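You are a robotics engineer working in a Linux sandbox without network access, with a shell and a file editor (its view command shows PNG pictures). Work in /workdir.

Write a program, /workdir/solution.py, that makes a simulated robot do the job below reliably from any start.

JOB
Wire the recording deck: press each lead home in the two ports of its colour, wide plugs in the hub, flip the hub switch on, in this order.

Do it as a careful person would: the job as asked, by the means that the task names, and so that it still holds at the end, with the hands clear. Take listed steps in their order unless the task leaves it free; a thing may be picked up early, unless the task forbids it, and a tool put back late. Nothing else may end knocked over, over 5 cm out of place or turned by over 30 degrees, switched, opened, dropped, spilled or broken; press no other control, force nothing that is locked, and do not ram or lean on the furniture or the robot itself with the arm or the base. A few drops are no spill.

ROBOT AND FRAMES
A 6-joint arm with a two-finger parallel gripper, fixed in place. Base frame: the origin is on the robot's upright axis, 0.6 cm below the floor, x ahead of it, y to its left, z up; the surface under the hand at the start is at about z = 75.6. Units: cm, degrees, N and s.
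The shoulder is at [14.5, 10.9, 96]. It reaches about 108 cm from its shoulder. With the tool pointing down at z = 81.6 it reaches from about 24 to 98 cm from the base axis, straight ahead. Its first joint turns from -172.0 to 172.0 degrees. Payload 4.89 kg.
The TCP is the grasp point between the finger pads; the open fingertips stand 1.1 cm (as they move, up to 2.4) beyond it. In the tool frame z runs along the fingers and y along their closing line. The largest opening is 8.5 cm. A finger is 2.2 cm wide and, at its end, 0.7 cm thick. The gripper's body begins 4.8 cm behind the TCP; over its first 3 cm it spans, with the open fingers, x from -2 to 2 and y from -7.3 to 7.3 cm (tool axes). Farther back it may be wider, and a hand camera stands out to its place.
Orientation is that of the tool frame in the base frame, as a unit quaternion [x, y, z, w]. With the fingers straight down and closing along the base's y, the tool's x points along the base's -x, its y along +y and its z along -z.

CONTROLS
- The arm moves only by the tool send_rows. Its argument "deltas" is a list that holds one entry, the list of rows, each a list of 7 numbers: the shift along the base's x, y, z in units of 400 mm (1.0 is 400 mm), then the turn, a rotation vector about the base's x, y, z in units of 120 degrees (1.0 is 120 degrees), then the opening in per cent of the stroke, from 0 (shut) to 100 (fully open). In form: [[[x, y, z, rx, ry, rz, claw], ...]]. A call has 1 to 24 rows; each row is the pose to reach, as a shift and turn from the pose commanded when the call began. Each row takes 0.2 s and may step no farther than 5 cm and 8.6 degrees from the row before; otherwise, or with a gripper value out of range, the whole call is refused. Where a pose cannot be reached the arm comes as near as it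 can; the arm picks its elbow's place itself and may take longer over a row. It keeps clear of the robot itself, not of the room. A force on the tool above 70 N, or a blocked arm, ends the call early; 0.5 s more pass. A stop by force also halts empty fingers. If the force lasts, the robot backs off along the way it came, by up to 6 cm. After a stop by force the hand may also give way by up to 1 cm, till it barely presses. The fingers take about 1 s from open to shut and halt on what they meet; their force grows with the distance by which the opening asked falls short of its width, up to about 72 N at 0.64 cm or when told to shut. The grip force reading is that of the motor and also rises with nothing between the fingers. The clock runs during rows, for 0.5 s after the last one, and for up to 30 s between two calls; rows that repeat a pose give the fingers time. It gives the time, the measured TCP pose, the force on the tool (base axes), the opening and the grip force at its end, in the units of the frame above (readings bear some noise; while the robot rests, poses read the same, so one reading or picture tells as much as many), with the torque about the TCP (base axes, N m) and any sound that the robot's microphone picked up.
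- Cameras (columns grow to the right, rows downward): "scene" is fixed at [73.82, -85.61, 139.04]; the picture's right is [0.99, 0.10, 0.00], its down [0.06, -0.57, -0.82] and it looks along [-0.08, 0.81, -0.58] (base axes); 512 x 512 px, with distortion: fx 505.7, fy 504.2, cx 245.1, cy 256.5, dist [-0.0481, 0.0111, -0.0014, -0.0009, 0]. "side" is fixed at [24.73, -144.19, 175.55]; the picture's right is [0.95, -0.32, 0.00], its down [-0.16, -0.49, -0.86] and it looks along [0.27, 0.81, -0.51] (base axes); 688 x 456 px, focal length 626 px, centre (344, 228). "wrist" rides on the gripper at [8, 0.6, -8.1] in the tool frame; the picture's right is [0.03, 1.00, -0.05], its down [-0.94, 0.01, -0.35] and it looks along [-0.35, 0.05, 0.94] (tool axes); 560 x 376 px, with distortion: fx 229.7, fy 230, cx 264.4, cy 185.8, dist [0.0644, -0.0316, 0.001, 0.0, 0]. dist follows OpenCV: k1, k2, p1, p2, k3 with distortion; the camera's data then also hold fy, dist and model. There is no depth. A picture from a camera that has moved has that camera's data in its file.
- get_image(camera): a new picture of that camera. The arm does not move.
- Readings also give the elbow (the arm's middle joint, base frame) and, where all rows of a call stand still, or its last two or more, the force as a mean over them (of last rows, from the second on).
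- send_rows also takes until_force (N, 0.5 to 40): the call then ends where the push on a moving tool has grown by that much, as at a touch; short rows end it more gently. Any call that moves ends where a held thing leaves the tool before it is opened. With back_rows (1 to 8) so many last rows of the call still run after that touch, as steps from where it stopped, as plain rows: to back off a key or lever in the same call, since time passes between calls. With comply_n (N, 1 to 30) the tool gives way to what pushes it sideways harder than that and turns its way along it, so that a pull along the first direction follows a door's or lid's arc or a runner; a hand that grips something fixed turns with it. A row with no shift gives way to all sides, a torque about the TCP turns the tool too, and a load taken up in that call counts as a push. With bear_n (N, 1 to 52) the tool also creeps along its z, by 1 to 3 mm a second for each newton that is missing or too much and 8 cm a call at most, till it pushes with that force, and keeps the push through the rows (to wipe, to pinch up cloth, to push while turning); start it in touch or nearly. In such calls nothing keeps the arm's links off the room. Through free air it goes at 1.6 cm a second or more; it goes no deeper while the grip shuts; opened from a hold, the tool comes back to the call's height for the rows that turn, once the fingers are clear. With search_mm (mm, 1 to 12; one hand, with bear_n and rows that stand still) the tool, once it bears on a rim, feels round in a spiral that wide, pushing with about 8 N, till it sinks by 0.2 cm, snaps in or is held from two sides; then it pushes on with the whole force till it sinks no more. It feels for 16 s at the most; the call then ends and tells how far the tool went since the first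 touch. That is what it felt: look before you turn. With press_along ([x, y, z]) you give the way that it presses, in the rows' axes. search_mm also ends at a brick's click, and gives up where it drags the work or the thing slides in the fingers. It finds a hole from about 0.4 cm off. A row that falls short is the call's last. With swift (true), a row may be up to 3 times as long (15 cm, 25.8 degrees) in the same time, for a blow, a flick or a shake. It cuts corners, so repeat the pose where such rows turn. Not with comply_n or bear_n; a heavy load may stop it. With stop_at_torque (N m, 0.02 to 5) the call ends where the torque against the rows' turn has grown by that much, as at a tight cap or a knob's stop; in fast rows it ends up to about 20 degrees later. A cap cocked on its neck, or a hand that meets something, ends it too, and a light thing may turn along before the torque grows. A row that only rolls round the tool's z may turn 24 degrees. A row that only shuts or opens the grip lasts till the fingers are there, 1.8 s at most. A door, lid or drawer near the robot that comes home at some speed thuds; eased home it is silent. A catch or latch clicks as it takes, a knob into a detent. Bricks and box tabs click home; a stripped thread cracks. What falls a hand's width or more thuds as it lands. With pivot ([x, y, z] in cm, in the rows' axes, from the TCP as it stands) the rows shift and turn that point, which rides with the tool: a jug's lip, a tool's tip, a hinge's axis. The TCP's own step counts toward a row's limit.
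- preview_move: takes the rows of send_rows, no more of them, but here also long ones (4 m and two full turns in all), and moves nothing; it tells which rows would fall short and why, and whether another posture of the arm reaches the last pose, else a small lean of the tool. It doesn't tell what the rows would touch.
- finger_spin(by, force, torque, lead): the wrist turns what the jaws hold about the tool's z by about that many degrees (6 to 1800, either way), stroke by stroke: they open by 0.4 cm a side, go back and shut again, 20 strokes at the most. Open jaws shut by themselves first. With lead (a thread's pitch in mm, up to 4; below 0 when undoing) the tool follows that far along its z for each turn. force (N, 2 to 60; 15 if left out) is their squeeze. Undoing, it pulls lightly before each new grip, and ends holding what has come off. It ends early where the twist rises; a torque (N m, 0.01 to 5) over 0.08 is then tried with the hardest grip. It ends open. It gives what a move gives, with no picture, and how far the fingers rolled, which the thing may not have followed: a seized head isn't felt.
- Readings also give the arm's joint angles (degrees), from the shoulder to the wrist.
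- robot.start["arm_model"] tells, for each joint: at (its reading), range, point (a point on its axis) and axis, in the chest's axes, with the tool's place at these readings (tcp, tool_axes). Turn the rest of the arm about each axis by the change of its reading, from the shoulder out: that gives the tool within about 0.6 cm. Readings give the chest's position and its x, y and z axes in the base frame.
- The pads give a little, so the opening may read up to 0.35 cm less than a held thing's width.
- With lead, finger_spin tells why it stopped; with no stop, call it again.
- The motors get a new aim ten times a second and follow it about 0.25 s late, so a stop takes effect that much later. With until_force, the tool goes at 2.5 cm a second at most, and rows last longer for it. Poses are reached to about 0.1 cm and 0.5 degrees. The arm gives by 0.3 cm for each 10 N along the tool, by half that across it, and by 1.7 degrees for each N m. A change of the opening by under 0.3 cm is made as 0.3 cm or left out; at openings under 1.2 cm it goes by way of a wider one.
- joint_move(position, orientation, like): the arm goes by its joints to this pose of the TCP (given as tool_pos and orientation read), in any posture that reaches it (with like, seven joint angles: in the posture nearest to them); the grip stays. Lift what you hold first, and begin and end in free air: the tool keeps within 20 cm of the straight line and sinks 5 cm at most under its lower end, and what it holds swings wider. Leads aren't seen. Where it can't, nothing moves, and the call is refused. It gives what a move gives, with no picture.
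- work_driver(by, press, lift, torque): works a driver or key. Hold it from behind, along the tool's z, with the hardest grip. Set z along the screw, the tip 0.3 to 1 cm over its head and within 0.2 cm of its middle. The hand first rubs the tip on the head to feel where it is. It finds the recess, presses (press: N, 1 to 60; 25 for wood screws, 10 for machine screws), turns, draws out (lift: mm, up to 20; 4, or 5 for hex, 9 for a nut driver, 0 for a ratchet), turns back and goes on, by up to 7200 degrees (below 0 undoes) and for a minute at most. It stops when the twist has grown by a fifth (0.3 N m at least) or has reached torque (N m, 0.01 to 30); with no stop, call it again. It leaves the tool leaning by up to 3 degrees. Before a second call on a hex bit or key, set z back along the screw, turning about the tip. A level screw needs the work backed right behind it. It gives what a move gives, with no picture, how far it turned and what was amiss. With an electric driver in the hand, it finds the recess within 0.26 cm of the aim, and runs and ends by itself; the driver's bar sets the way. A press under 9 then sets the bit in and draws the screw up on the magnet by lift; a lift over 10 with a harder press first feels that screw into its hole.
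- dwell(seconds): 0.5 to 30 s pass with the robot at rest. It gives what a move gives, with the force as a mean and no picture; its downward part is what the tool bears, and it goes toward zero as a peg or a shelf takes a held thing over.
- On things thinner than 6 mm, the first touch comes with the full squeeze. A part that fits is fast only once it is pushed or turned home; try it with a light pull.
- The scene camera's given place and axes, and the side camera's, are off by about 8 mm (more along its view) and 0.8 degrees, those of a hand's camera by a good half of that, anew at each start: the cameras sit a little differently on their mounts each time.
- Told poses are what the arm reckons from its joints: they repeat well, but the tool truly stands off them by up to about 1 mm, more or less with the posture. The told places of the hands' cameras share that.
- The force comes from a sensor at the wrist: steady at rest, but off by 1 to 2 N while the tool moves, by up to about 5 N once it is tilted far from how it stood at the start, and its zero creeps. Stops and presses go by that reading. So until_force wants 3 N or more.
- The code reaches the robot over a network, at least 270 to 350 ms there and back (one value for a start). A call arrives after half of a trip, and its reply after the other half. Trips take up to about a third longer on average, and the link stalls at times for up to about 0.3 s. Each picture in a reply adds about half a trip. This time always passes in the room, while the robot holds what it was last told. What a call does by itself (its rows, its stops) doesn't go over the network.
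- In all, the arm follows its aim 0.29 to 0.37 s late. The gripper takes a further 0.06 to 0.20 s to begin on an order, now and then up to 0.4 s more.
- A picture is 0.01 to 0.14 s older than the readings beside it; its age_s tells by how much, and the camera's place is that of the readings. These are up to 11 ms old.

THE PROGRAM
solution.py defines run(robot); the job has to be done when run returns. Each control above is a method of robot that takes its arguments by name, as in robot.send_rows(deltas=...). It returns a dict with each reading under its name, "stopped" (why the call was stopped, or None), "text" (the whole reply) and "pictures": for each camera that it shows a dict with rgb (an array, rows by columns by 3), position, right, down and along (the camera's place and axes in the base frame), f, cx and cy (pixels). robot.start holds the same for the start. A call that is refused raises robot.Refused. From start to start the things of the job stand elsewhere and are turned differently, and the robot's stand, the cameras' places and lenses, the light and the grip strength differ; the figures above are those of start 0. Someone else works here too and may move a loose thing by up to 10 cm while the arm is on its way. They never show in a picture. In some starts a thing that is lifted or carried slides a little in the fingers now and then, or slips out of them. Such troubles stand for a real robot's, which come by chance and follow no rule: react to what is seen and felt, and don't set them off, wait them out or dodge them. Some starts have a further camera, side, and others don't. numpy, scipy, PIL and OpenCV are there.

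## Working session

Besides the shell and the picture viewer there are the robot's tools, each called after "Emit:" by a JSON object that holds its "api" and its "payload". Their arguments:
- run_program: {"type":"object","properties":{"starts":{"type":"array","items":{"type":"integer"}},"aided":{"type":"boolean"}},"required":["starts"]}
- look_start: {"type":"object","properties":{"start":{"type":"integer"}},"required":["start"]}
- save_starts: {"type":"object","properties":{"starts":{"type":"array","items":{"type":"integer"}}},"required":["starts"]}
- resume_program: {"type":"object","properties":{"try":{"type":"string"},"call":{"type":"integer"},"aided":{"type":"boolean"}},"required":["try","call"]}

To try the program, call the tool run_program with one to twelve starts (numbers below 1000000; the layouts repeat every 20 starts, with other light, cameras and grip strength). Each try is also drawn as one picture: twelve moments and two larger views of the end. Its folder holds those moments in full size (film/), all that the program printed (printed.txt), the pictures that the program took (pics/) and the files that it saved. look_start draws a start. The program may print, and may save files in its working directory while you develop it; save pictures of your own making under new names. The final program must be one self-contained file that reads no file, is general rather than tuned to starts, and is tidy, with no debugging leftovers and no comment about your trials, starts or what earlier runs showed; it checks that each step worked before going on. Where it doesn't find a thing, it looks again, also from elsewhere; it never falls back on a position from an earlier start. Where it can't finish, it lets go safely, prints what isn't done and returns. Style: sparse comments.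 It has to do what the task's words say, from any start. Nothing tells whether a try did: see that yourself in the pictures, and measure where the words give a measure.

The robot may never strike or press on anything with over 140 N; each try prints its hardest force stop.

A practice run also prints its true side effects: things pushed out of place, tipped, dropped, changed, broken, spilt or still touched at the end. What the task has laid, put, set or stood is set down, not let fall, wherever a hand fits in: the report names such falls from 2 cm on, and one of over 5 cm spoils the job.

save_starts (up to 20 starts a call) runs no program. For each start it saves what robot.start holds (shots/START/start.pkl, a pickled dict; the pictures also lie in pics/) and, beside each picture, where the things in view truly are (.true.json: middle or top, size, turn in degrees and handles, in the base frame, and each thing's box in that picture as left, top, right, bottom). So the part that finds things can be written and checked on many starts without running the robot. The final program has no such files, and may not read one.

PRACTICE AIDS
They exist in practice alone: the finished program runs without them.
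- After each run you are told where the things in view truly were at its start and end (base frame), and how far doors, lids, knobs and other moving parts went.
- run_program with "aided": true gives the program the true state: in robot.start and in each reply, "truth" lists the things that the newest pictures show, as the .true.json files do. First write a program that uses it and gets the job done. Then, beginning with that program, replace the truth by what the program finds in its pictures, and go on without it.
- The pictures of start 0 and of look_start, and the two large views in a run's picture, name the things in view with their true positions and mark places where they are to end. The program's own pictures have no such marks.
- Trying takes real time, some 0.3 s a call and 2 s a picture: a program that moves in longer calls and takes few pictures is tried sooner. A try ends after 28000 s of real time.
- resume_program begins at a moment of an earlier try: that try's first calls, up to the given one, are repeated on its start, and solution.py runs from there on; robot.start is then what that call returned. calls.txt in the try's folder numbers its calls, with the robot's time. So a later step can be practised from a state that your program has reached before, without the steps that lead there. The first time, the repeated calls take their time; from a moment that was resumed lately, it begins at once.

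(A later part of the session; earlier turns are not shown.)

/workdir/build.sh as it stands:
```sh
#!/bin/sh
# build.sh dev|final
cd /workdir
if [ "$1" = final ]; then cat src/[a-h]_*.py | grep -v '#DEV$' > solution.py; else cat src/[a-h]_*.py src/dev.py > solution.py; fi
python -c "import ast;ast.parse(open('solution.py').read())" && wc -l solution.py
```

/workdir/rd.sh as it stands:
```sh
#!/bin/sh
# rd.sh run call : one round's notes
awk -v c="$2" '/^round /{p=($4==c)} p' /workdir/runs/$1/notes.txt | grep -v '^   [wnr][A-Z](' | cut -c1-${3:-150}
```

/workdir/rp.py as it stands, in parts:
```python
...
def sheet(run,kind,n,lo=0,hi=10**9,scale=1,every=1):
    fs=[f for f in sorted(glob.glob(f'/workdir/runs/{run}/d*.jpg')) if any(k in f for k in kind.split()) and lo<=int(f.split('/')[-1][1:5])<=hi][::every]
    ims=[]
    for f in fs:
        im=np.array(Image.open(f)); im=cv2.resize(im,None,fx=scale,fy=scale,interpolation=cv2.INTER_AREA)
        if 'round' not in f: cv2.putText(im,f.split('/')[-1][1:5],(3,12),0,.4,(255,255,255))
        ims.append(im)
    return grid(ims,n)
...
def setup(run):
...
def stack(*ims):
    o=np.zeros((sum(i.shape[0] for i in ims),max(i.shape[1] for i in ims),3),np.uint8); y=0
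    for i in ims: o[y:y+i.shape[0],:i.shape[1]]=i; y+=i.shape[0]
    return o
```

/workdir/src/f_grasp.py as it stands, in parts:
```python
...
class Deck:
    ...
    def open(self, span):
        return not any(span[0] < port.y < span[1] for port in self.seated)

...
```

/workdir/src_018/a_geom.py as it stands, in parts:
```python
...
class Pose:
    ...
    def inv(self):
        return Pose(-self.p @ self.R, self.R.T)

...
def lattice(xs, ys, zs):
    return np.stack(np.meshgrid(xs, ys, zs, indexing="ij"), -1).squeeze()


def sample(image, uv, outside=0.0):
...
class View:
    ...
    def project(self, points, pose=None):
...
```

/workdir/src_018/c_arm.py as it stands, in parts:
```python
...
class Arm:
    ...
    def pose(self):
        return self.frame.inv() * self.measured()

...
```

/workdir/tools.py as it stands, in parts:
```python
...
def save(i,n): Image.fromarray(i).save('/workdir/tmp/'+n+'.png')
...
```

View /workdir/tmp/a.png

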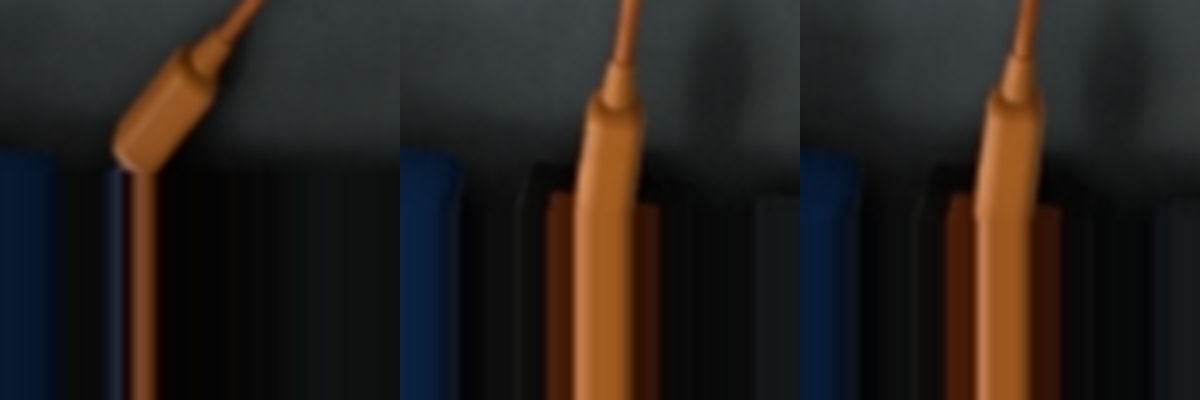

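```bash
cd /workdir && cat > hs.py <<'E'
import sys,glob,re,numpy as np
np.set_printoptions(precision=2,suppress=True)
rows=[]
for d in sorted(glob.glob('runs/01[58]_*')+glob.glob('runs/026*')):
    for r in re.split(r'\nround ',open(d+'/notes.txt').read())[1:]:
        m=re.search(r'-> (\w+) (\w+) to (\S+)',r)
        h=re.search(r'held \[(.*?)\] pitch (\S+) score (\S+) kept (\S+) true \[(.*?)\] (\S+) tilt (\d+)',r)
        if not h: continue
        s=np.array(h[1].split(),float); t=np.array(h[5].split(),float); used=float(h[3])>max(float(h[4])+.05,.4)
        tilt=(90-int(h[7]))*(1 if abs(float(h[6]))<90 else 1)
        rows.append((*(s+t),tilt))
        if abs(s+t).max()>.28 or abs(tilt)>5 or used and (abs(s).max()>.2 or abs(float(h[2]))>4): print(d[5:],r.split()[2],m[1][0]+m[2][0],'est',s,h[2],h[3],h[4],'USED' if used else '','true',s+t,tilt,'snap' if 'snap' in r else '','S' if 'search' in r else '')
rows=np.array(rows); print(len(rows),np.median(rows,0),np.percentile(rows,[5,95],axis=0))
E
python hs.py; sed -n 76,260p src/e_plugs.py
```

```text
015_start1 296 wy est [ 0.25 -0.02  0.01] -0.2 0.76 0.73  true [0.37 0.08 0.04] 0 snap 
015_start1 428 nr est [ 0.03  0.01 -0.  ] 0.1 0.53 0.52  true [0.09 0.07 0.2 ] 18  S
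015_start1 505 nr est [-0.03 -0.02 -0.  ] 0.7 0.41 0.39  true [-0.19  0.11  0.51] 22  
015_start1 533 nr est [-0.02 -0.   -0.  ] 1.6 0.47 0.42  true [0.07 0.13 0.26] 18  
015_start1 561 nr est [-0.    0.02 -0.  ] 0.3 0.52 0.50  true [-0.14  0.04  0.2 ] 10  
015_start3 579 ww est [ 0.22 -0.01 -0.  ] 11.3 0.46 0.36 USED true [-0.02 -0.01 -0.09] 0  
015_start3 648 nw est [-0.    0.03 -0.  ] 0.8 0.24 0.21  true [-0.54 -0.02  0.03] 0 snap 
015_start5 371 nw est [ 0.34 -0.08 -0.  ] 3.9 0.42 0.34 USED true [-0.12 -0.1  -0.01] 0 snap 
015_start5 565 wr est [ 0.15  0.   -0.01] 7.0 0.67 0.50 USED true [ 0.04 -0.07  0.29] 10 snap 
015_start6 292 wy est [-0.07  0.   -0.01] 4.6 0.62 0.23 USED true [-0.07 -0.02 -0.05] 3 snap 
015_start6 611 wr est [ 0.21 -0.03  0.01] -1.0 0.72 0.69  true [ 0.32 -0.05  0.02] 0 snap 
015_start7 713 wg est [ 0.26 -0.    0.01] -1.2 0.71 0.66  true [ 0.36 -0.06  0.05] 0 snap 
015_start8 279 wy est [0.69 0.05 0.03] -3.4 0.55 0.00 USED true [ 1.02 -0.05 -0.12] 7 snap S
015_start8 333 ny est [-0.03 -0.02  0.  ] 0.6 0.43 0.33 USED true [-0.21 -0.05  0.62] 26  
015_start8 416 ny est [0.01 0.   0.  ] -0.1 0.37 0.33  true [ 0.02 -0.13  0.67] 33  
015_start8 448 ny est [-0.03  0.01 -0.  ] 0.4 0.37 0.37  true [-0.13 -0.14  0.71] 32  
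015_start8 496 ny est [ 0.01  0.01 -0.  ] 0.1 0.33 0.30  true [-0.07 -0.07  0.67] 33  
015_start8 594 ny est [0. 0. 0.] -0.0 0.30 0.31  true [-0.08 -0.11  0.79] 37  
015_start8 624 ny est [ 0.    0.02 -0.  ] 0.3 0.33 0.33  true [-0.06 -0.15  0.73] 34  
015_start8 681 ny est [-0.08  0.   -0.  ] 0.4 0.36 0.35  true [-0.1  -0.11  0.6 ] 32  
018_start13 230 wg est [ 0.46 -0.03  0.01] -2.5 0.54 0.27 USED true [0.7  0.04 0.05] 0 snap 
018_start3 231 wg est [ 0.46 -0.01  0.02] 1.9 0.64 0.48 USED true [ 0.64 -0.05 -0.06] 0 snap 
018_start3 293 wy est [0.13 0.01 0.  ] -0.6 0.76 0.75  true [ 0.41  0.   -0.13] -2 snap 
018_start7 478 wg est [0.45 0.02 0.01] -0.6 0.70 0.44 USED true [0.53 0.03 0.02] 0 snap 
018_start8 288 wy est [0.23 0.06 0.  ] 1.0 0.77 0.70 USED true [ 0.06 -0.05 -0.02] 1 snap 
018_start9 276 wg est [ 0.43 -0.01  0.02] -1.5 0.64 0.45 USED true [0.53 0.02 0.02] 0 snap 
026_start1 582 nr est [0.3  0.01 0.01] 1.2 0.66 0.58 USED true [0.11 0.13 0.08] 0 snap 
026_start1 753 ww est [ 0.4  -0.01  0.  ] 13.8 0.41 0.27 USED true [ 0.    0.08 -0.05] 0  
026_start1 837 ww est [ 0.38 -0.01  0.01] 12.2 0.46 0.33 USED true [-0.07  0.06 -0.05] 0  
026_start1 921 ww est [ 0.5  -0.04  0.02] -2.9 0.36 0.10  true [0.42 0.1  0.11] 0 snap S
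026_start14 554 ro est [-0.01 -0.   -0.  ] 0.0 0.51 0.51  true [ 0.59 -0.06 -0.05] 0 snap 
026_start14 843 ro est [ 0.05 -0.    0.  ] -0.6 0.55 0.54  true [ 0.6  -0.05 -0.03] 0 snap 
026_start15 451 wr est [0.13 0.04 0.01] 0.6 0.71 0.70  true [ 0.29 -0.07  0.04] 0 snap 
026_start15 646 ro est [-0.06  0.1  -0.  ] 2.0 0.43 0.36 USED true [ 0.14 -0.02 -0.04] 18  S
026_start16 260 wg est [0.47 0.07 0.01] 1.4 0.55 0.39 USED true [ 0.66  0.03 -0.03] 0 snap 
026_start3 231 wg est [ 0.39 -0.01  0.02] -1.8 0.53 0.38 USED true [ 0.63 -0.04 -0.07] 0 snap 
026_start4 598 ro est [-0.01  0.   -0.  ] 0.1 0.53 0.52  true [ 0.61  0.01 -0.05] 0 snap 
026_start4 681 ro est [-0.01  0.   -0.  ] -0.2 0.51 0.46  true [ 0.69  0.   -0.04] 0 snap 
210 [-0.05  0.    0.01  0.  ] [[-0.17 -0.11 -0.09  0.  ]
 [ 0.48  0.11  0.2  14.4 ]]
    inside = paint(view, np.vstack([plate, plate + (5, 0, 0)])) > 0
    unlike_table = np.where(inside, 1, ramp(away, 0.1, 0.2)).astype(np.float32)

    view.member, view.tint = {}, {}
    for colour, (first, last) in HUES.items():
        level = 0.25 if colour == "green" else 0.4
        in_band = ramp(hue, first - 3, first + 3) * ramp(hue, last + 3, last - 3)
        view.member[colour] = in_band * ramp(vivid, 0.7 * level, 1.3 * level) * unlike_table
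        view.tint[colour] = in_band * (high - low)
    window = np.ones((int(3.6 * view.focal[0] / max(view.pose.p[2] - 3, 8)),) * 2, np.uint8)
    ground = np.maximum(background(np.where(bare, low, 1), 31), cv2.morphologyEx(low, cv2.MORPH_OPEN, window))
    pale = ramp(low / high, 0.64, 0.76)
    view.member["white"] = ramp(low / np.maximum(ground, 0.7), 1.35, 1.85) * pale * unlike_table
    view.tint["white"] = low
    view.lead = np.clip(sum(view.member.values()), 0, 1)
    strength = np.where(view.member["white"] > 0.1, low - ground, high - low)
    view.thin = view.lead * ramp(strength / (cv2.dilate(strength, np.ones((5, 5))) + 1e-3), 0.35, 0.6)
    view.free = view.clear
    return view


def label_colour(views, place):
    """The colour of the label at this place, from the view that faces it best."""
    spots = place + lattice(0, (-0.9, 0, 0.9), (-0.9, 0.9)).reshape(-1, 3)
    views = [v for v in views if seen(v, spots, 4).all()]
    views.sort(key=lambda v: np.linalg.norm(v.pose.p - place))
    rgb = np.median([sample(v.balanced, v.project(spots)) for v in views[:3]], (0, 1))
    hue, saturation, _ = cv2.cvtColor(np.float32([[rgb]]), cv2.COLOR_RGB2HSV)[0, 0]
    if saturation < 0.37:
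        return "white"
    hue = (hue + 60) % 360 - 60
    return min(HUES, key=lambda colour: max(HUES[colour][0] - hue, hue - HUES[colour][1]))


def box(x0, x1, half_y, half_z):
    return lattice((x0, x1), (-half_y, half_y), (-half_z, half_z)).reshape(-1, 3)


def plug_parts(kind, grow=0.0):
    """Corners of the body, the sleeve with the start of the cord, and the metal tip."""
    return (box(-BODY_HALF - grow, BODY_HALF + grow, kind.half_width + grow, kind.half_height + grow),
            box(SLEEVE_END - 0.5, -BODY_HALF, 0.33 + grow, 0.3 + grow),
            box(BODY_HALF, BODY_HALF + kind.tip + grow, kind.tip_half_width + grow, 0.22 + grow))


def within(pixels, corners):
    hull = cv2.convexHull(corners.astype(np.float32))[:, 0]
    edge, arm = np.roll(hull, -1, 0) - hull, pixels[:, None] - hull
    side = edge[:, 0] * arm[..., 1] - edge[:, 1] * arm[..., 0]
    return (side >= 0).all(1) | (side <= 0).all(1)


def silhouette(plug, view):
    """Points on the plug's outline in this view and their outward normals, in its own frame."""
    kind, pose = plug.kind, plug.pose
    eye = pose.inv()(view.pose.p)
    core = plug_parts(kind, -kind.rounding)[0]
    ring = core[cv2.convexHull(view.project(pose(core)).astype(np.float32), returnPoints=False)[:, 0]]
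    edges = np.roll(ring, -1, 0) - ring
    normals = np.cross(edges, ring - eye)
    spans = np.linalg.norm(normals, axis=1)
    normals *= (np.sign((normals * ring).sum(1)) / spans)[:, None]
    counts = np.round(spans / np.linalg.norm(eye) / 0.15).astype(int)
    index = np.repeat(np.arange(len(ring)), counts)
    share = np.concatenate([(np.arange(n) + 0.5) / max(n, 1) for n in counts])[:, None]
    normals = normals[index]
    points = ring[index] + share * edges[index] + kind.rounding * normals

    body, sleeve = (view.project(pose(part)) for part in plug_parts(kind, 0.05)[:2])
    beyond = view.project(pose(points + 0.1 * normals))
    keep = ~within(beyond, sleeve)
    flank = np.cross((1, 0, 0), eye) / np.hypot(*eye[1:])
    flanks = np.repeat([flank, -flank], 4, 0)
    xs = np.tile(np.linspace(-1.55, -2.0, 4), 2)[:, None]
    cone = xs * (1, 0, 0) + (0.36 + 0.11 * (xs + BODY_HALF)) * flanks
    shown = ~within(view.project(pose(cone + 0.1 * flanks)), body)
    return np.vstack([points[keep], cone[shown]]), np.vstack([normals[keep], flanks[shown]])


def find_edges(plug, view, reach):
    """Outline points with the pixels where the plug's colour ends, the normals and what is visible."""
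    points, normals = silhouette(plug, view)
    pixels = view.project(plug.pose(points))
    outward = (view.project(plug.pose(points + 0.05 * normals)) - pixels) / 0.05
    scale = np.linalg.norm(outward, axis=1, keepdims=True)
    outward /= scale
    span = max(reach * scale.mean(), 2.0)
    steps = np.arange(-span - 3, span + 3.01, 0.25)
    line = pixels[:, None] + steps[:, None] * outward[:, None]
    tint = sample(view.tint[plug.colour], line)
    fall = -ndimage.gaussian_filter1d(tint, 2, axis=1, order=1, mode="nearest") * 4
    inner, outer = np.roll(tint, 7, 1), np.roll(tint, -10, 1)
    if plug.colour == "white":
        ends = outer < inner * np.where(np.roll(sample(view.member["white"], line), -10, 1) < 0.5, 0.85, 0.7)
    else:
        member = sample(view.member[plug.colour], line)
        ends = (np.roll(member, 6, 1) > 0.5) & (outer < 0.5 * inner)
        fall *= 1 - 0.8 * np.roll(member, -12, 1)
    merit = fall * ends * (np.abs(steps) <= span) * np.exp(-0.5 * (steps / span) ** 2)
    merit *= (fall >= np.roll(fall, 1, 1)) & (fall > np.roll(fall, -1, 1))
    best, rows = merit.argmax(1), np.arange(len(points))
    visible = sample(view.free, pixels) > 0.9
    found = visible & (merit[rows, best] > 0.025)
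    return points[found], line[rows, best][found], outward[found], visible.sum()


def fit_plug(plug, views, prior, spread, reaches=(0.3, 0.2, 0.12)):
    """Fits the plug to its outlines near a prior pose (spread: cm and degrees in its own axes).

    The score of the result is the share of the visible outline that was met."""
    spread = np.r_[spread[:3], np.radians(spread[3:])]
    start = prior.inv() * plug.pose
    x = np.r_[start.p, cv2.Rodrigues(start.R)[0].ravel()]
    for reach in reaches:
        edges = [find_edges(plug, view, reach) for view in views]

        def misses(x):
            pose = prior * Pose(x[:3], rotvec(x[3:]))
            return np.concatenate([((view.project(pose(points)) - pixels) * outward).sum(1)
                                   for view, (points, pixels, outward, _) in zip(views, edges)])

        first = misses(x)
        slopes = np.array([misses(x + 1e-3 * e) - first for e in np.eye(6)]).T / 1e-3
        change = np.zeros(6)
        for scale in (reach * 8, reach * 5, 0.5):
            weights = 1 / (1 + ((first + slopes @ change) / scale) ** 2) / 0.8 ** 2
            change = -np.linalg.solve(slopes.T * weights @ slopes + np.diag(spread ** -2.0),
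                                      slopes.T * weights @ first + x / spread ** 2)
        x = x + change
        met = np.exp(-0.5 * ((first + slopes @ change) / 0.8) ** 2).sum()
        plug = plug._replace(pose=prior * Pose(x[:3], rotvec(x[3:])),
                             score=met / (sum(e[3] for e in edges) + 5))
    return plug


def coverage(plug, views, points):
    """How well these points of the plug show its colour; other leads in front count by half."""
    total = weight = 0
    for view in views:
        pixels = view.project(plug.pose(points))
        own, free = sample(view.member[plug.colour], pixels), sample(view.free, pixels)
        hidden = sample(view.lead, pixels) - own
        total += (free * (own + 0.1 * hidden)).sum()
        weight += (free * (1 - 0.7 * hidden)).sum()
    return (total + 0.5) / (weight + 1)


def body_points(kind):
    return lattice(np.linspace(-1.1, 1.1, 7), np.linspace(-1, 1, 5) * (kind.half_width - 0.15),
                   kind.half_height - 0.2).reshape(-1, 3)


def refine_lying(plug, views):
    """Refines a plug that lies on the deck and scores how well it explains the views."""
    views = [v for v in views if seen(v, plug.pose(body_points(plug.kind))).mean() > 0.5]
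    if not views:
        return plug._replace(score=0.0)
    plug = fit_plug(plug, views, flat(plug.pose).shifted(z=plug.kind.half_height), (0.5, 0.5, 0.1, 4, 4, 15))
    body = coverage(plug, views, body_points(plug.kind))
    sleeve = coverage(plug, views, lattice(np.linspace(-1.5, -2.5, 6), 0, 0))
    ahead = coverage(plug, views, lattice(BODY_HALF + plug.kind.tip + np.linspace(0.3, 0.9, 4), 0, 0))
    level = flat(plug.pose).shifted(z=plug.kind.half_height)
    if plug.pose.p[2] < level.p[2] + 0.2:
        plug = plug._replace(pose=level)
    around = coverage(plug, views, lattice((-2, -1, 0, 1), (-1.3, 1.3), 0).reshape(-1, 3))
    score = (0.3 + 0.7 * plug.score) * body * (0.4 + 0.6 * sleeve) * (1 - 0.15 * ahead) * (1 - 0.7 * around ** 3)
    return plug._replace(score=score)


CELL = 0.1
MAP_X, MAP_Y = np.arange(-34, 0.01, CELL), np.arange(-46, 36.01, CELL)


def on_map(image, points):
    return sample(image, (points[..., 1::-1] - (MAP_Y[0], MAP_X[0])) / CELL)


def top_maps(views):
    """For each colour, the deck seen from above; the steepest views count most."""
    cells = on_ground(lattice(MAP_X, MAP_Y, 0)) + (0, 0, 0.6)
    sums = {colour: [0, 1e-4] for colour in LEADS}
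    for view in views:
        pixels, sight = view.project(cells), cells - view.pose.p
        weight = sample(view.free, pixels) * (sight[..., 2] ** 2 / (sight ** 2).sum(-1)) ** 3
        lead = sample(view.lead, pixels)
```

```bash
cd /workdir && ./build.sh dev >/dev/null; for c in 843 868 895 1011 1038 1063; do ./rd.sh 026_start4 $c 120| grep "^round\|grasp cost\|landed\|shut\|aside\|  round"; done; ./rd.sh 026_start1 1057 120| grep "^round\|grasp cost\|landed\|shut\|aside\|  round"; ./rd.sh 026_start1 201 160| grep "^round\|grasp cost\|landed\|shut\|aside\|  narrow"; python - <<'E'
from rp import *
save(stack(sheet('026_start4','grasp',5,843,1090,0.8),sheet('026_start1','grasp',5,201,230,0.8)),'a')
E
```

```text
round 20 call 843 t 1733 seated 9 latched 9 slid 1.8
   round [ -5.04 -21.33   0.55] -23 score 0.78 grasp 0.9 cost 1.0
   grasp cost 0.49 firm True body True gap 2.24 PART [-0.3 -0.8  1.2] [-0.45  0.    0.22] skew 0 lean 8 z 0.55 
   landed [ 0.04 -0.    0.04] 
   landed [-0.08 -0.02  0.73] ['stopped in row 5: the force on the tool changed by as much a']
round 21 call 868 t 1778 seated 9 latched 9 slid 1.8
   round [ -4.95 -21.32   0.55] -21 score 0.80 grasp 1.8 cost 2.5
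   grasp cost 1.73 firm True body True gap 3.23 PART [-0.6 -0.9  1.2] [-0.12 -0.06  0.11] skew 25 lean 2 z 0.55 
   landed [ 0.03 -0.02  0.02] 
   landed [-0.01 -0.2   0.44] ['stopped in row 6: the force on the tool changed by as much a']
   shut 0.0 23.2 
round 22 call 895 t 1826 seated 9 latched 9 slid 1.8
   round [ -4.7  -20.11   0.55] -13 score 0.65 grasp 1.1 cost 2.3
   grasp cost 1.11 firm True body True gap 3.21 PART [-1.3 -0.5  1.2] [-0.38  0.14  0.22] skew -25 lean 8 z 0.55 
   landed [-0.   -0.03 -0.01] 
   landed [ 0.01 -0.02  0.13] 
   shut 1.73 21.4 
   aside [ -8.   -23.25] 1
round 24 call 1011 t 2064 seated 9 latched 9 slid 2.6
   round [-7.69 -1.61  1.2 ] 13 score 0.77 grasp 2.0 cost 4.3
   grasp cost 2.00 firm False body True gap 2.24 [-0.45  0.    0.22] skew 0 lean 8 z 1.22 
   landed [ 0.   -0.08 -0.01] 
   shut 1.56 28.8 
   aside [-10.25   1.5 ] 1
round 25 call 1038 t 2113 seated 9 latched 9 slid 2.6
   round [-8.71 -6.34  0.55] -10 score 0.56 grasp 0.6 cost 2.6
   grasp cost 0.64 firm True body True gap 2.24 PART [-1.2  1.4  1.2] [-0.45  0.    0.22] skew 0 lean 8 z 0.55 
   landed [ 0.04  0.01 -0.01] 
   landed [ 0.02 -0.01  1.08] ['stopped in row 3: the force on the tool changed by as much a']
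round 26 call 1063 t 2156 seated 9 latched 9 slid 2.6
   round [-8.7  -7.47  0.55] -3 score 0.45 grasp 1.1 cost 3.6
   grasp cost 2.04 firm True body True gap 2.24 PART [-1.3  1.6  0.8] [-0.45 -0.    0.51] skew -0 lean 2 z 0.55 
   landed [ 0.02 -0.02 -0.02] 
   landed [ 0.01 -0.01  0.68] ['stopped in row 3: the force on the tool changed by as much a']
round 23 call 1057 t 2191 seated 10 latched 10 slid 1.8
   round [ -8.39 -32.63  -0.25] -5 score 0.66 grasp 0.0 cost 0.1
   round [ -8.07 -22.61   0.55] 3 score 0.86 grasp 0.0 cost 1.2
   grasp cost 0.00 firm True body True gap 2.24 [-0.45  0.    0.22] skew 0 lean 8 z -0.26 
   landed [0.07 0.03 0.76] ['stopped in row 4: the force on the tool changed by as much a']
round 5 call 201 t 441 seated 1 latched 1 slid 0.0
   narrow [-9.17 26.63  0.45] 7 score 0.74 grasp 1.1 cost 1.2
   grasp cost 0.94 firm True body True gap 2.34 [-0.8   0.    0.51] skew -0 lean 2 z 0.45 true [-0.11  0.07  0.01] 180 tilt 90
   landed [ 0.05 -0.04  0.17] 
   shut 0.0 18.4 
```

View /workdir/tmp/a.png

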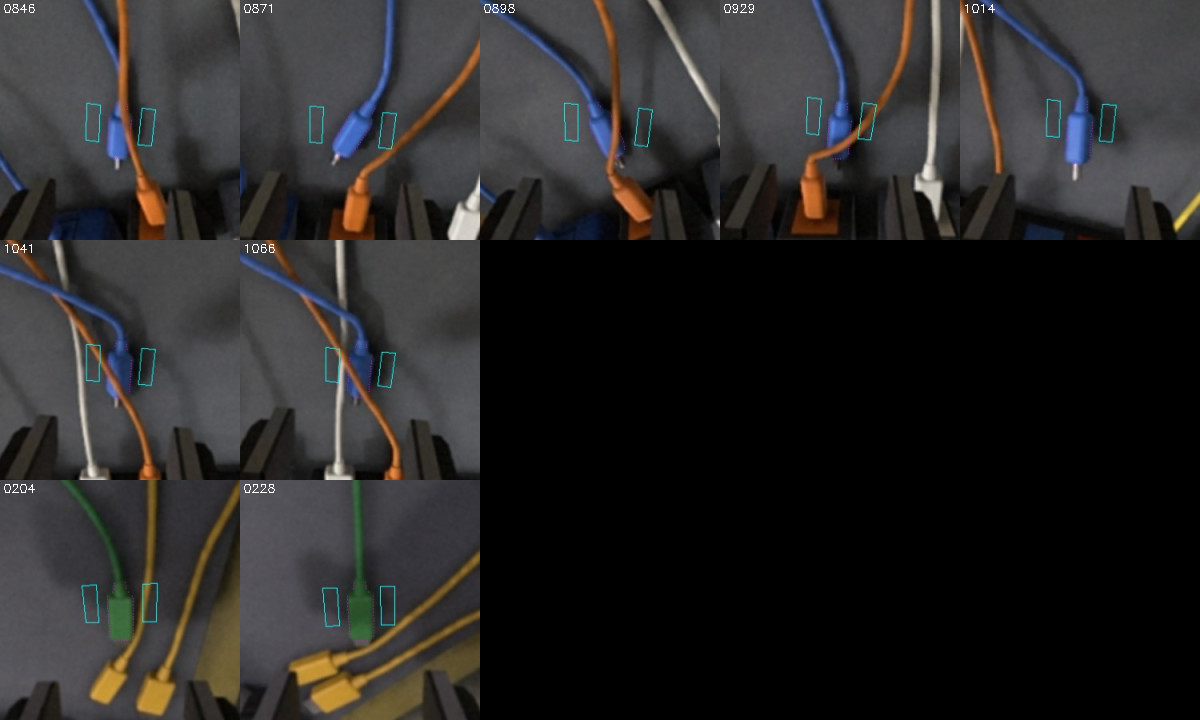

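```bash
cd /workdir && sed -n 260,340p src/e_plugs.py; sed -n 14,24p src/a_geom.py; sed -n 1,51p src/b_deck.py; python - <<'E'
from rp import *
for s in (0,1,3,4,7,14,15,16):
    R,arm,deck,view,rounds=setup(f'026_start{s}'); vs=view.all(45); out=[]
    def edge(v,pts,axis):
        g=sample(cv2.GaussianBlur(v.rgb,(0,0),.7),v.project(pts)); w=(g[...,0]-g[...,2])/(g.sum(-1)+1); w=np.median(w,1-axis); d=abs(np.gradient(ndimage.gaussian_filter1d(w,2))); return np.moveaxis(pts,axis,0)[d.argmax(),0,axis]
    out.append(edge(vs[0],lattice(np.arange(-18,-6,.5),np.arange(-33,-29,.05),0),1))
    out.append(edge(vs[-1],lattice(np.arange(-18,-6,.5),np.arange(29,32.5,.05),0),1) if vs[-1].pose.p[1]>0 else 0)
    vs.sort(key=lambda v:v.pose.p[1])
    out=[edge(vs[0],lattice(np.arange(-18,-6,.5),np.arange(-33,-29,.05),0),1),edge(vs[-1],lattice(np.arange(-18,-6,.5),np.arange(29,32.5,.05),0),1)]
    for k in (1,3,5): out.append(edge(vs[k],lattice(np.arange(-28,-24,.05),vs[k].pose.p[1]+np.arange(-6,6,.5),0),0))
    print(s,np.array(out))
for r in sorted(glob.glob('runs/026*')+glob.glob('runs/018*')):
    R,arm,deck,view,rounds=setup(r[5:]); z=set()
    for c in rounds:
        view(c)
        for t in R.L[c][2]['truth']:
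            p=arm.frame.inv()(t['centre'])
            if 'plug' in t['name'] and p[2]<0 and abs(t['tilt']-90)<3: z.add((t['name'][:6],round(p[2],1)))
    if z: print(r,z)
E
```

```text
        lead = sample(view.lead, pixels)
        for colour, pair in sums.items():
            own = sample(view.member[colour], pixels)
            pair[0] += weight * (own + 0.04 * (lead - own))
            pair[1] += weight * (1 - 0.85 * (lead - own))
    return {colour: (total / weight).astype(np.float32) for colour, (total, weight) in sums.items()}


def plug_guesses(top, colour, kind):
    """The poses at which a template of body and sleeve matches a top map best."""
    i, j = np.nonzero(cv2.blur(top, (9, 9))[::2, ::2] > 0.6)
    spots = on_ground(lattice(MAP_X, MAP_Y, 0)[2 * i, 2 * j]) + (0, 0, kind.half_height)
    spots = spots[on_map(cv2.blur(top, (61, 61)), spots) < 0.6]
    w = kind.half_width
    zones = [(1.0, lattice(np.linspace(-1.15, 1.15, 6), (0.15 - w, 0, w - 0.15), 0)),
             (0.4, lattice((-1.6, -1.9, -2.2, -2.5), 0, 0)),
             (-0.3, lattice((-1, -0.35, 0.35, 1), (-w - 0.3, w + 0.3), 0)),
             (-0.2, lattice((-1.75, -2.1), (-0.7, 0.7), 0)),
             (-0.2, lattice((1.7, BODY_HALF + kind.tip + 0.4), (0.1 - w, 0, w - 0.1), 0))]
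    yaws = np.arange(-180, 180, 10)
    turns = rot("z", yaws[:, None])
    scores = np.zeros((len(spots), len(yaws)))
    for weight, zone in zones if len(spots) else ():
        turned = np.einsum("aij,kj->aki", turns, zone.reshape(-1, 3))
        scores += weight * on_map(top, spots[:, None, None] + turned).mean(-1)
    guesses = []
    while len(guesses) < 6 and scores.max(initial=0) > 0.6:
        k, a = np.unravel_index(scores.argmax(), scores.shape)
        if len(guesses) > 1 and scores[k, a] < 0.75 * guesses[1].score:
            break
        guesses.append(Plug(colour, kind, Pose(spots[k], turns[a]), scores[k, a]))
        scores[np.ix_(np.linalg.norm(spots - spots[k], axis=1) < 0.85, abs(wrap(yaws - yaws[a])) < 45)] = 0
    return guesses


def overlap(one, two):
    inside = np.abs(two.pose.inv()(one.pose(body_points(one.kind))))
    return np.mean((inside[:, 0] < BODY_HALF) & (inside[:, 1] < two.kind.half_width))


def find_plugs(views, tops, ports):
    """The loose plugs that belong into these ports, as far as the views show them."""
    plugs = []
    for colour in LEADS:
        kinds = [port.kind for port in ports if port.colour == colour]
        found = {}
        for kind in set(kinds):
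            fits = [refine_lying(guess, views) for guess in plug_guesses(tops[colour], colour, kind)]
            found[kind] = [plug for plug in fits if plug.score > 0.35] + [None]

        def worth(choice):
            clash = len(choice) == 2 and max(overlap(*choice), overlap(*choice[::-1]))
            return sum(plug.score - 0.25 for plug in choice) - 1.5 * clash

        choices = [[plug for plug in pick if plug] for pick in product(*(found[k] for k in kinds))]
        plugs += max(choices, key=worth)
    return plugs


def distance_to(places, points):
    return cKDTree(places[:, :2]).query(points[..., :2])[0]


def find_lead(colour, top, plugs):
    """A lead as its top map shows it, or None; thick places stand in for plugs that weren't found."""
    cells = lattice(MAP_X, MAP_Y, 0.3)
    cord = (top > 0.4) & (cv2.blur(top, (45, 45)) < 0.6)
    pieces = ndimage.label(cv2.dilate(np.uint8(cord), np.ones((15, 15))))[0]
    sizes = np.bincount(pieces[cord & (cells[..., 0] > -26)], minlength=1)
    if sizes.max() < 200:
        return None
    cord &= np.isin(pieces, np.flatnonzero(sizes > 0.25 * sizes.max()))
    plugs = [plug for plug in plugs if plug.colour == colour]
    thickness = cv2.blur(np.float32(cord), (13, 13))
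    ends = [plug.pose.p for plug in plugs] or cells[thickness > 0.9 * thickness.max()]
    ys = np.r_[cells[cord & (cells[..., 0] > -16)][:, 1], np.array(ends)[:, 1]]
    return Lead(colour, plugs, np.array(ends), cells[cord][::3], np.percentile(ys, (1, 99)))
from scipy.spatial import cKDTree
from scipy.spatial.transform import Rotation

TABLE_Z = 75.6
DECK_SIZE = (33.0, 63.0)
DECK_THICK = 0.8
FACE_FROM_MIDDLE = 10.5


def rot(axis, degrees):
    return Rotation.from_euler(axis, degrees, degrees=True).as_matrix()


def warmth(view):
    rgb = cv2.GaussianBlur(view.rgb, (0, 0), 0.8) + 8
    return np.clip(np.log((rgb[..., 0] + rgb[..., 1]) / (2 * rgb[..., 2])), -0.1, 0.7)


def deck_outline(margin):
    """Points just off the plate's near side and its two ends, from the plate's middle."""
    hx, hy = DECK_SIZE[0] / 2, DECK_SIZE[1] / 2
    xs, ys = np.arange(1 - hx, hx - 7), np.arange(1 - hy, hy)
    return np.vstack([lattice(-hx - margin, ys, 0), lattice(xs, hy + margin, 0),
                      lattice(xs, -hy - margin, 0)])


def find_deck(views):
    """The grey plate on the wooden table, as a rough deck frame."""
    axis = np.arange(-130.0, 130.0)
    tops = [sample(warmth(v), v.project(lattice(axis, axis, TABLE_Z + DECK_THICK)), np.nan)
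            for v in views]
    best = (-1, None)
    for yaw in np.arange(-180, 180, 2.0):
        turned = lattice(np.arange(10.0, 130), np.arange(-110.0, 110), 0) @ rot("z", yaw).T
        score = 0
        for top in tops:
            image = sample(top, turned[..., 1::-1] - axis[0], np.nan)
            across = np.nan_to_num(np.clip(np.roll(image, 1, 0) - np.roll(image, -1, 0), -0.3, 0.3))
            along = np.nan_to_num(np.clip(np.roll(image, 1, 1) - np.roll(image, -1, 1), -0.3, 0.3))
            across = np.roll(cv2.blur(across, (int(DECK_SIZE[1]), 3)), int(DECK_SIZE[0] / 2), 0)
            along = np.roll(cv2.blur(along, (3, int(DECK_SIZE[0]) - 6)), 3, 0)
            half = int(DECK_SIZE[1] / 2)
            score = score + 2 * across + np.roll(along, half, 1) - np.roll(along, -half, 1)
        peak = np.unravel_index(np.argmax(score), score.shape)
        if score[peak] > best[0]:
            best = (score[peak], np.array([*turned[peak][:2], yaw]))

    maps = [warmth(v) for v in views]

    def contrast(guess, margin):
        plate = Pose((*guess[:2], TABLE_Z + DECK_THICK), rot("z", guess[2]))
        steps = [sample(m, v.project(plate(deck_outline(margin))), np.nan)
                 - sample(m, v.project(plate(deck_outline(-margin))), np.nan)
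                 for v, m in zip(views, maps)]
        return np.nan_to_num(np.clip(steps, -0.3, 0.3)).mean()

    guess = best[1]
    for step in (1.0, 1.0, 0.5, 0.5, 0.25):
        trials = guess + step * lattice(*[(0, -1, 1)] * 3).reshape(-1, 3)
        guess = max(trials, key=lambda t: contrast(t, 1.5) + contrast(t, 0.6))
    plate = Pose((*guess[:2], TABLE_Z + DECK_THICK), rot("z", guess[2]))
    return plate * Pose((FACE_FROM_MIDDLE, 0, 0))
0 [-31.5   31.5  -26.2  -26.15 -26.2 ]
1 [-31.5   29.9  -26.15 -26.15 -26.2 ]
3 [-31.45  31.5  -26.1  -26.2  -26.15]
4 [-31.5   31.5  -26.15 -26.15 -26.15]
7 [-31.5   31.55 -26.1  -26.1  -26.15]
14 [-31.5  31.5 -26.1 -26.2 -26.2]
15 [-31.45  31.5  -26.25 -26.25 -26.2 ]
16 [-31.5   31.5  -26.15 -26.15 -26.15]
runs/026_start14 {('round ', np.float64(-0.7))}
runs/026_start15 {('round ', np.float64(-0.6))}
runs/026_start4 {('wide r', np.float64(-0.7))}
runs/026_start7 {('narrow', np.float64(-0.9))}
```

```bash
cd /workdir && ls && wc -l src/*.py && cat build.sh && cat src/a_geom.py src/b_deck.py
```

```text
build.sh
e1.py
e2.py
e3.py
e4.py
e5.py
e6.py
e7.py
ed.py
hd.py
hs.py
lv.py
mkres.py
pf.py
pics
pu.py
rd.sh
rp.py
runs
shots
sm.py
solution.py
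src
src_015
src_018
start0
t1.py
t10.py
t11.py
t12.py
t13.py
t14.py
t15.py
t16.py
t17.py
t2.py
t3.py
t4.py
t5.py
t6.py
t7.py
t8.py
t9.py
tmp
tools.py
tr.py
   103 src/a_geom.py
    51 src/b_deck.py
    85 src/c_arm.py
   212 src/d_ports.py
    95 src/dev.py
   336 src/e_plugs.py
   284 src/f_grasp.py
    94 src/f_plan.py
   637 src/g_job.py
    47 src/x1.py
    39 src/x10.py
    22 src/x2.py
    34 src/x3.py
    29 src/x4.py
    22 src/x5.py
     6 src/x6.py
    35 src/x7.py
    26 src/x8.py
    44 src/x9.py
  2201 total
#!/bin/sh
# build.sh dev|final
cd /workdir
if [ "$1" = final ]; then cat src/[a-h]_*.py | grep -v '#DEV$' > solution.py; else cat src/[a-h]_*.py src/dev.py > solution.py; fi
python -c "import ast;ast.parse(open('solution.py').read())" && wc -l solution.py
"""Wire the recording deck: seat the twelve plugs in their ports, then slide the hub switch on.

Lengths are in cm. The deck frame has its origin on the deck's top under the middle of the
row of ports, x into the ports, y along the row and z up.
"""
from collections import Counter, namedtuple
from functools import lru_cache
from itertools import permutations, product

import cv2
import numpy as np
from scipy import ndimage
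from scipy.optimize import least_squares
from scipy.spatial import cKDTree
from scipy.spatial.transform import Rotation

TABLE_Z = 75.6
DECK_SIZE = (33.0, 63.0)
DECK_THICK = 0.8
FACE_FROM_MIDDLE = 10.5


def rot(axis, degrees):
    return Rotation.from_euler(axis, degrees, degrees=True).as_matrix()


def rotvec(vector):
    return cv2.Rodrigues(np.asarray(vector, float))[0]


def wrap(degrees):
    return (degrees + 180) % 360 - 180


class Pose:
    """A rigid frame: p is its origin and the columns of R are its axes."""

    def __init__(self, p=(0, 0, 0), R=np.eye(3)):
        self.p, self.R = np.array(p, float), np.array(R, float)

    def __call__(self, points):
        return np.asarray(points, float) @ self.R.T + self.p

    def __mul__(self, other):
        return Pose(self(other.p), self.R @ other.R)

    def inv(self):
        return Pose(-self.p @ self.R, self.R.T)

    def shifted(self, x=0.0, y=0.0, z=0.0):
        return Pose(self.p + (x, y, z), self.R)

    @property
    def yaw(self):
        return np.degrees(np.arctan2(self.R[1, 0], self.R[0, 0]))


def between(start, goal, step, turn):
    """Poses on the way to the goal, at most so many cm and degrees apart."""
    spin = Rotation.from_matrix(goal.R @ start.R.T).as_rotvec()
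    count = int(max(np.linalg.norm(goal.p - start.p) / step, np.degrees(np.linalg.norm(spin)) / turn)) + 1
    return [Pose(start.p + t * (goal.p - start.p), rotvec(t * spin) @ start.R)
            for t in np.arange(1, count + 1) / count]


def lattice(xs, ys, zs):
    return np.stack(np.meshgrid(xs, ys, zs, indexing="ij"), -1).squeeze()


def sample(image, uv, outside=0.0):
    flat = uv.reshape(-1, 2).astype(np.float32)
    count = len(flat)
    flat = np.resize(flat, (count // 1024 + 1, 1024, 2))
    values = cv2.remap(image, flat, None, cv2.INTER_LINEAR, borderValue=(outside,) * 4)
    values = values.reshape((-1,) + image.shape[2:])[:count]
    return values.reshape(uv.shape[:-1] + image.shape[2:])


class View:
    """A picture with its lens; pose is the camera's place in the frame worked in."""

    def __init__(self, picture):
        self.rgb = np.asarray(picture["rgb"], np.float32)
        axes = np.array([picture["right"], picture["down"], picture["along"]], float).T
        self.told = Pose(picture["position"], Rotation.from_matrix(axes).as_matrix())
        self.pose = self.told
        self.focal = np.array([picture["f"], picture.get("fy", picture["f"])], float)
        self.centre = np.array([picture["cx"], picture["cy"]], float)
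        self.dist = np.array(picture.get("dist", np.zeros(5)), float)
        self.clear = np.ones(self.rgb.shape[:2], np.float32)

    def project(self, points, pose=None):
        pose = pose or self.pose
        q = (np.asarray(points, float) - pose.p) @ pose.R
        depth = np.maximum(q[..., 2], 1e-3)
        x, y = q[..., 0] / depth, q[..., 1] / depth
        k1, k2, p1, p2, k3 = self.dist
        r2 = np.minimum(x * x + y * y, 2.6)
        gain = 1 + r2 * (k1 + r2 * (k2 + r2 * k3))
        x, y = np.clip(x, -9, 9), np.clip(y, -9, 9)
        u = x * gain + 2 * p1 * x * y + p2 * (r2 + 2 * x * x)
        v = y * gain + 2 * p2 * x * y + p1 * (r2 + 2 * y * y)
        return np.stack([u, v], -1) * self.focal + self.centre


def warmth(view):
    rgb = cv2.GaussianBlur(view.rgb, (0, 0), 0.8) + 8
    return np.clip(np.log((rgb[..., 0] + rgb[..., 1]) / (2 * rgb[..., 2])), -0.1, 0.7)


def deck_outline(margin):
    """Points just off the plate's near side and its two ends, from the plate's middle."""
    hx, hy = DECK_SIZE[0] / 2, DECK_SIZE[1] / 2
    xs, ys = np.arange(1 - hx, hx - 7), np.arange(1 - hy, hy)
    return np.vstack([lattice(-hx - margin, ys, 0), lattice(xs, hy + margin, 0),
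                      lattice(xs, -hy - margin, 0)])


def find_deck(views):
    """The grey plate on the wooden table, as a rough deck frame."""
    axis = np.arange(-130.0, 130.0)
    tops = [sample(warmth(v), v.project(lattice(axis, axis, TABLE_Z + DECK_THICK)), np.nan)
            for v in views]
    best = (-1, None)
    for yaw in np.arange(-180, 180, 2.0):
        turned = lattice(np.arange(10.0, 130), np.arange(-110.0, 110), 0) @ rot("z", yaw).T
        score = 0
        for top in tops:
            image = sample(top, turned[..., 1::-1] - axis[0], np.nan)
            across = np.nan_to_num(np.clip(np.roll(image, 1, 0) - np.roll(image, -1, 0), -0.3, 0.3))
            along = np.nan_to_num(np.clip(np.roll(image, 1, 1) - np.roll(image, -1, 1), -0.3, 0.3))
            across = np.roll(cv2.blur(across, (int(DECK_SIZE[1]), 3)), int(DECK_SIZE[0] / 2), 0)
            along = np.roll(cv2.blur(along, (3, int(DECK_SIZE[0]) - 6)), 3, 0)
            half = int(DECK_SIZE[1] / 2)
            score = score + 2 * across + np.roll(along, half, 1) - np.roll(along, -half, 1)
        peak = np.unravel_index(np.argmax(score), score.shape)
        if score[peak] > best[0]:
            best = (score[peak], np.array([*turned[peak][:2], yaw]))

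    maps = [warmth(v) for v in views]

    def contrast(guess, margin):
        plate = Pose((*guess[:2], TABLE_Z + DECK_THICK), rot("z", guess[2]))
        steps = [sample(m, v.project(plate(deck_outline(margin))), np.nan)
                 - sample(m, v.project(plate(deck_outline(-margin))), np.nan)
                 for v, m in zip(views, maps)]
        return np.nan_to_num(np.clip(steps, -0.3, 0.3)).mean()

    guess = best[1]
    for step in (1.0, 1.0, 0.5, 0.5, 0.25):
        trials = guess + step * lattice(*[(0, -1, 1)] * 3).reshape(-1, 3)
        guess = max(trials, key=lambda t: contrast(t, 1.5) + contrast(t, 0.6))
    plate = Pose((*guess[:2], TABLE_Z + DECK_THICK), rot("z", guess[2]))
    return plate * Pose((FACE_FROM_MIDDLE, 0, 0))
```

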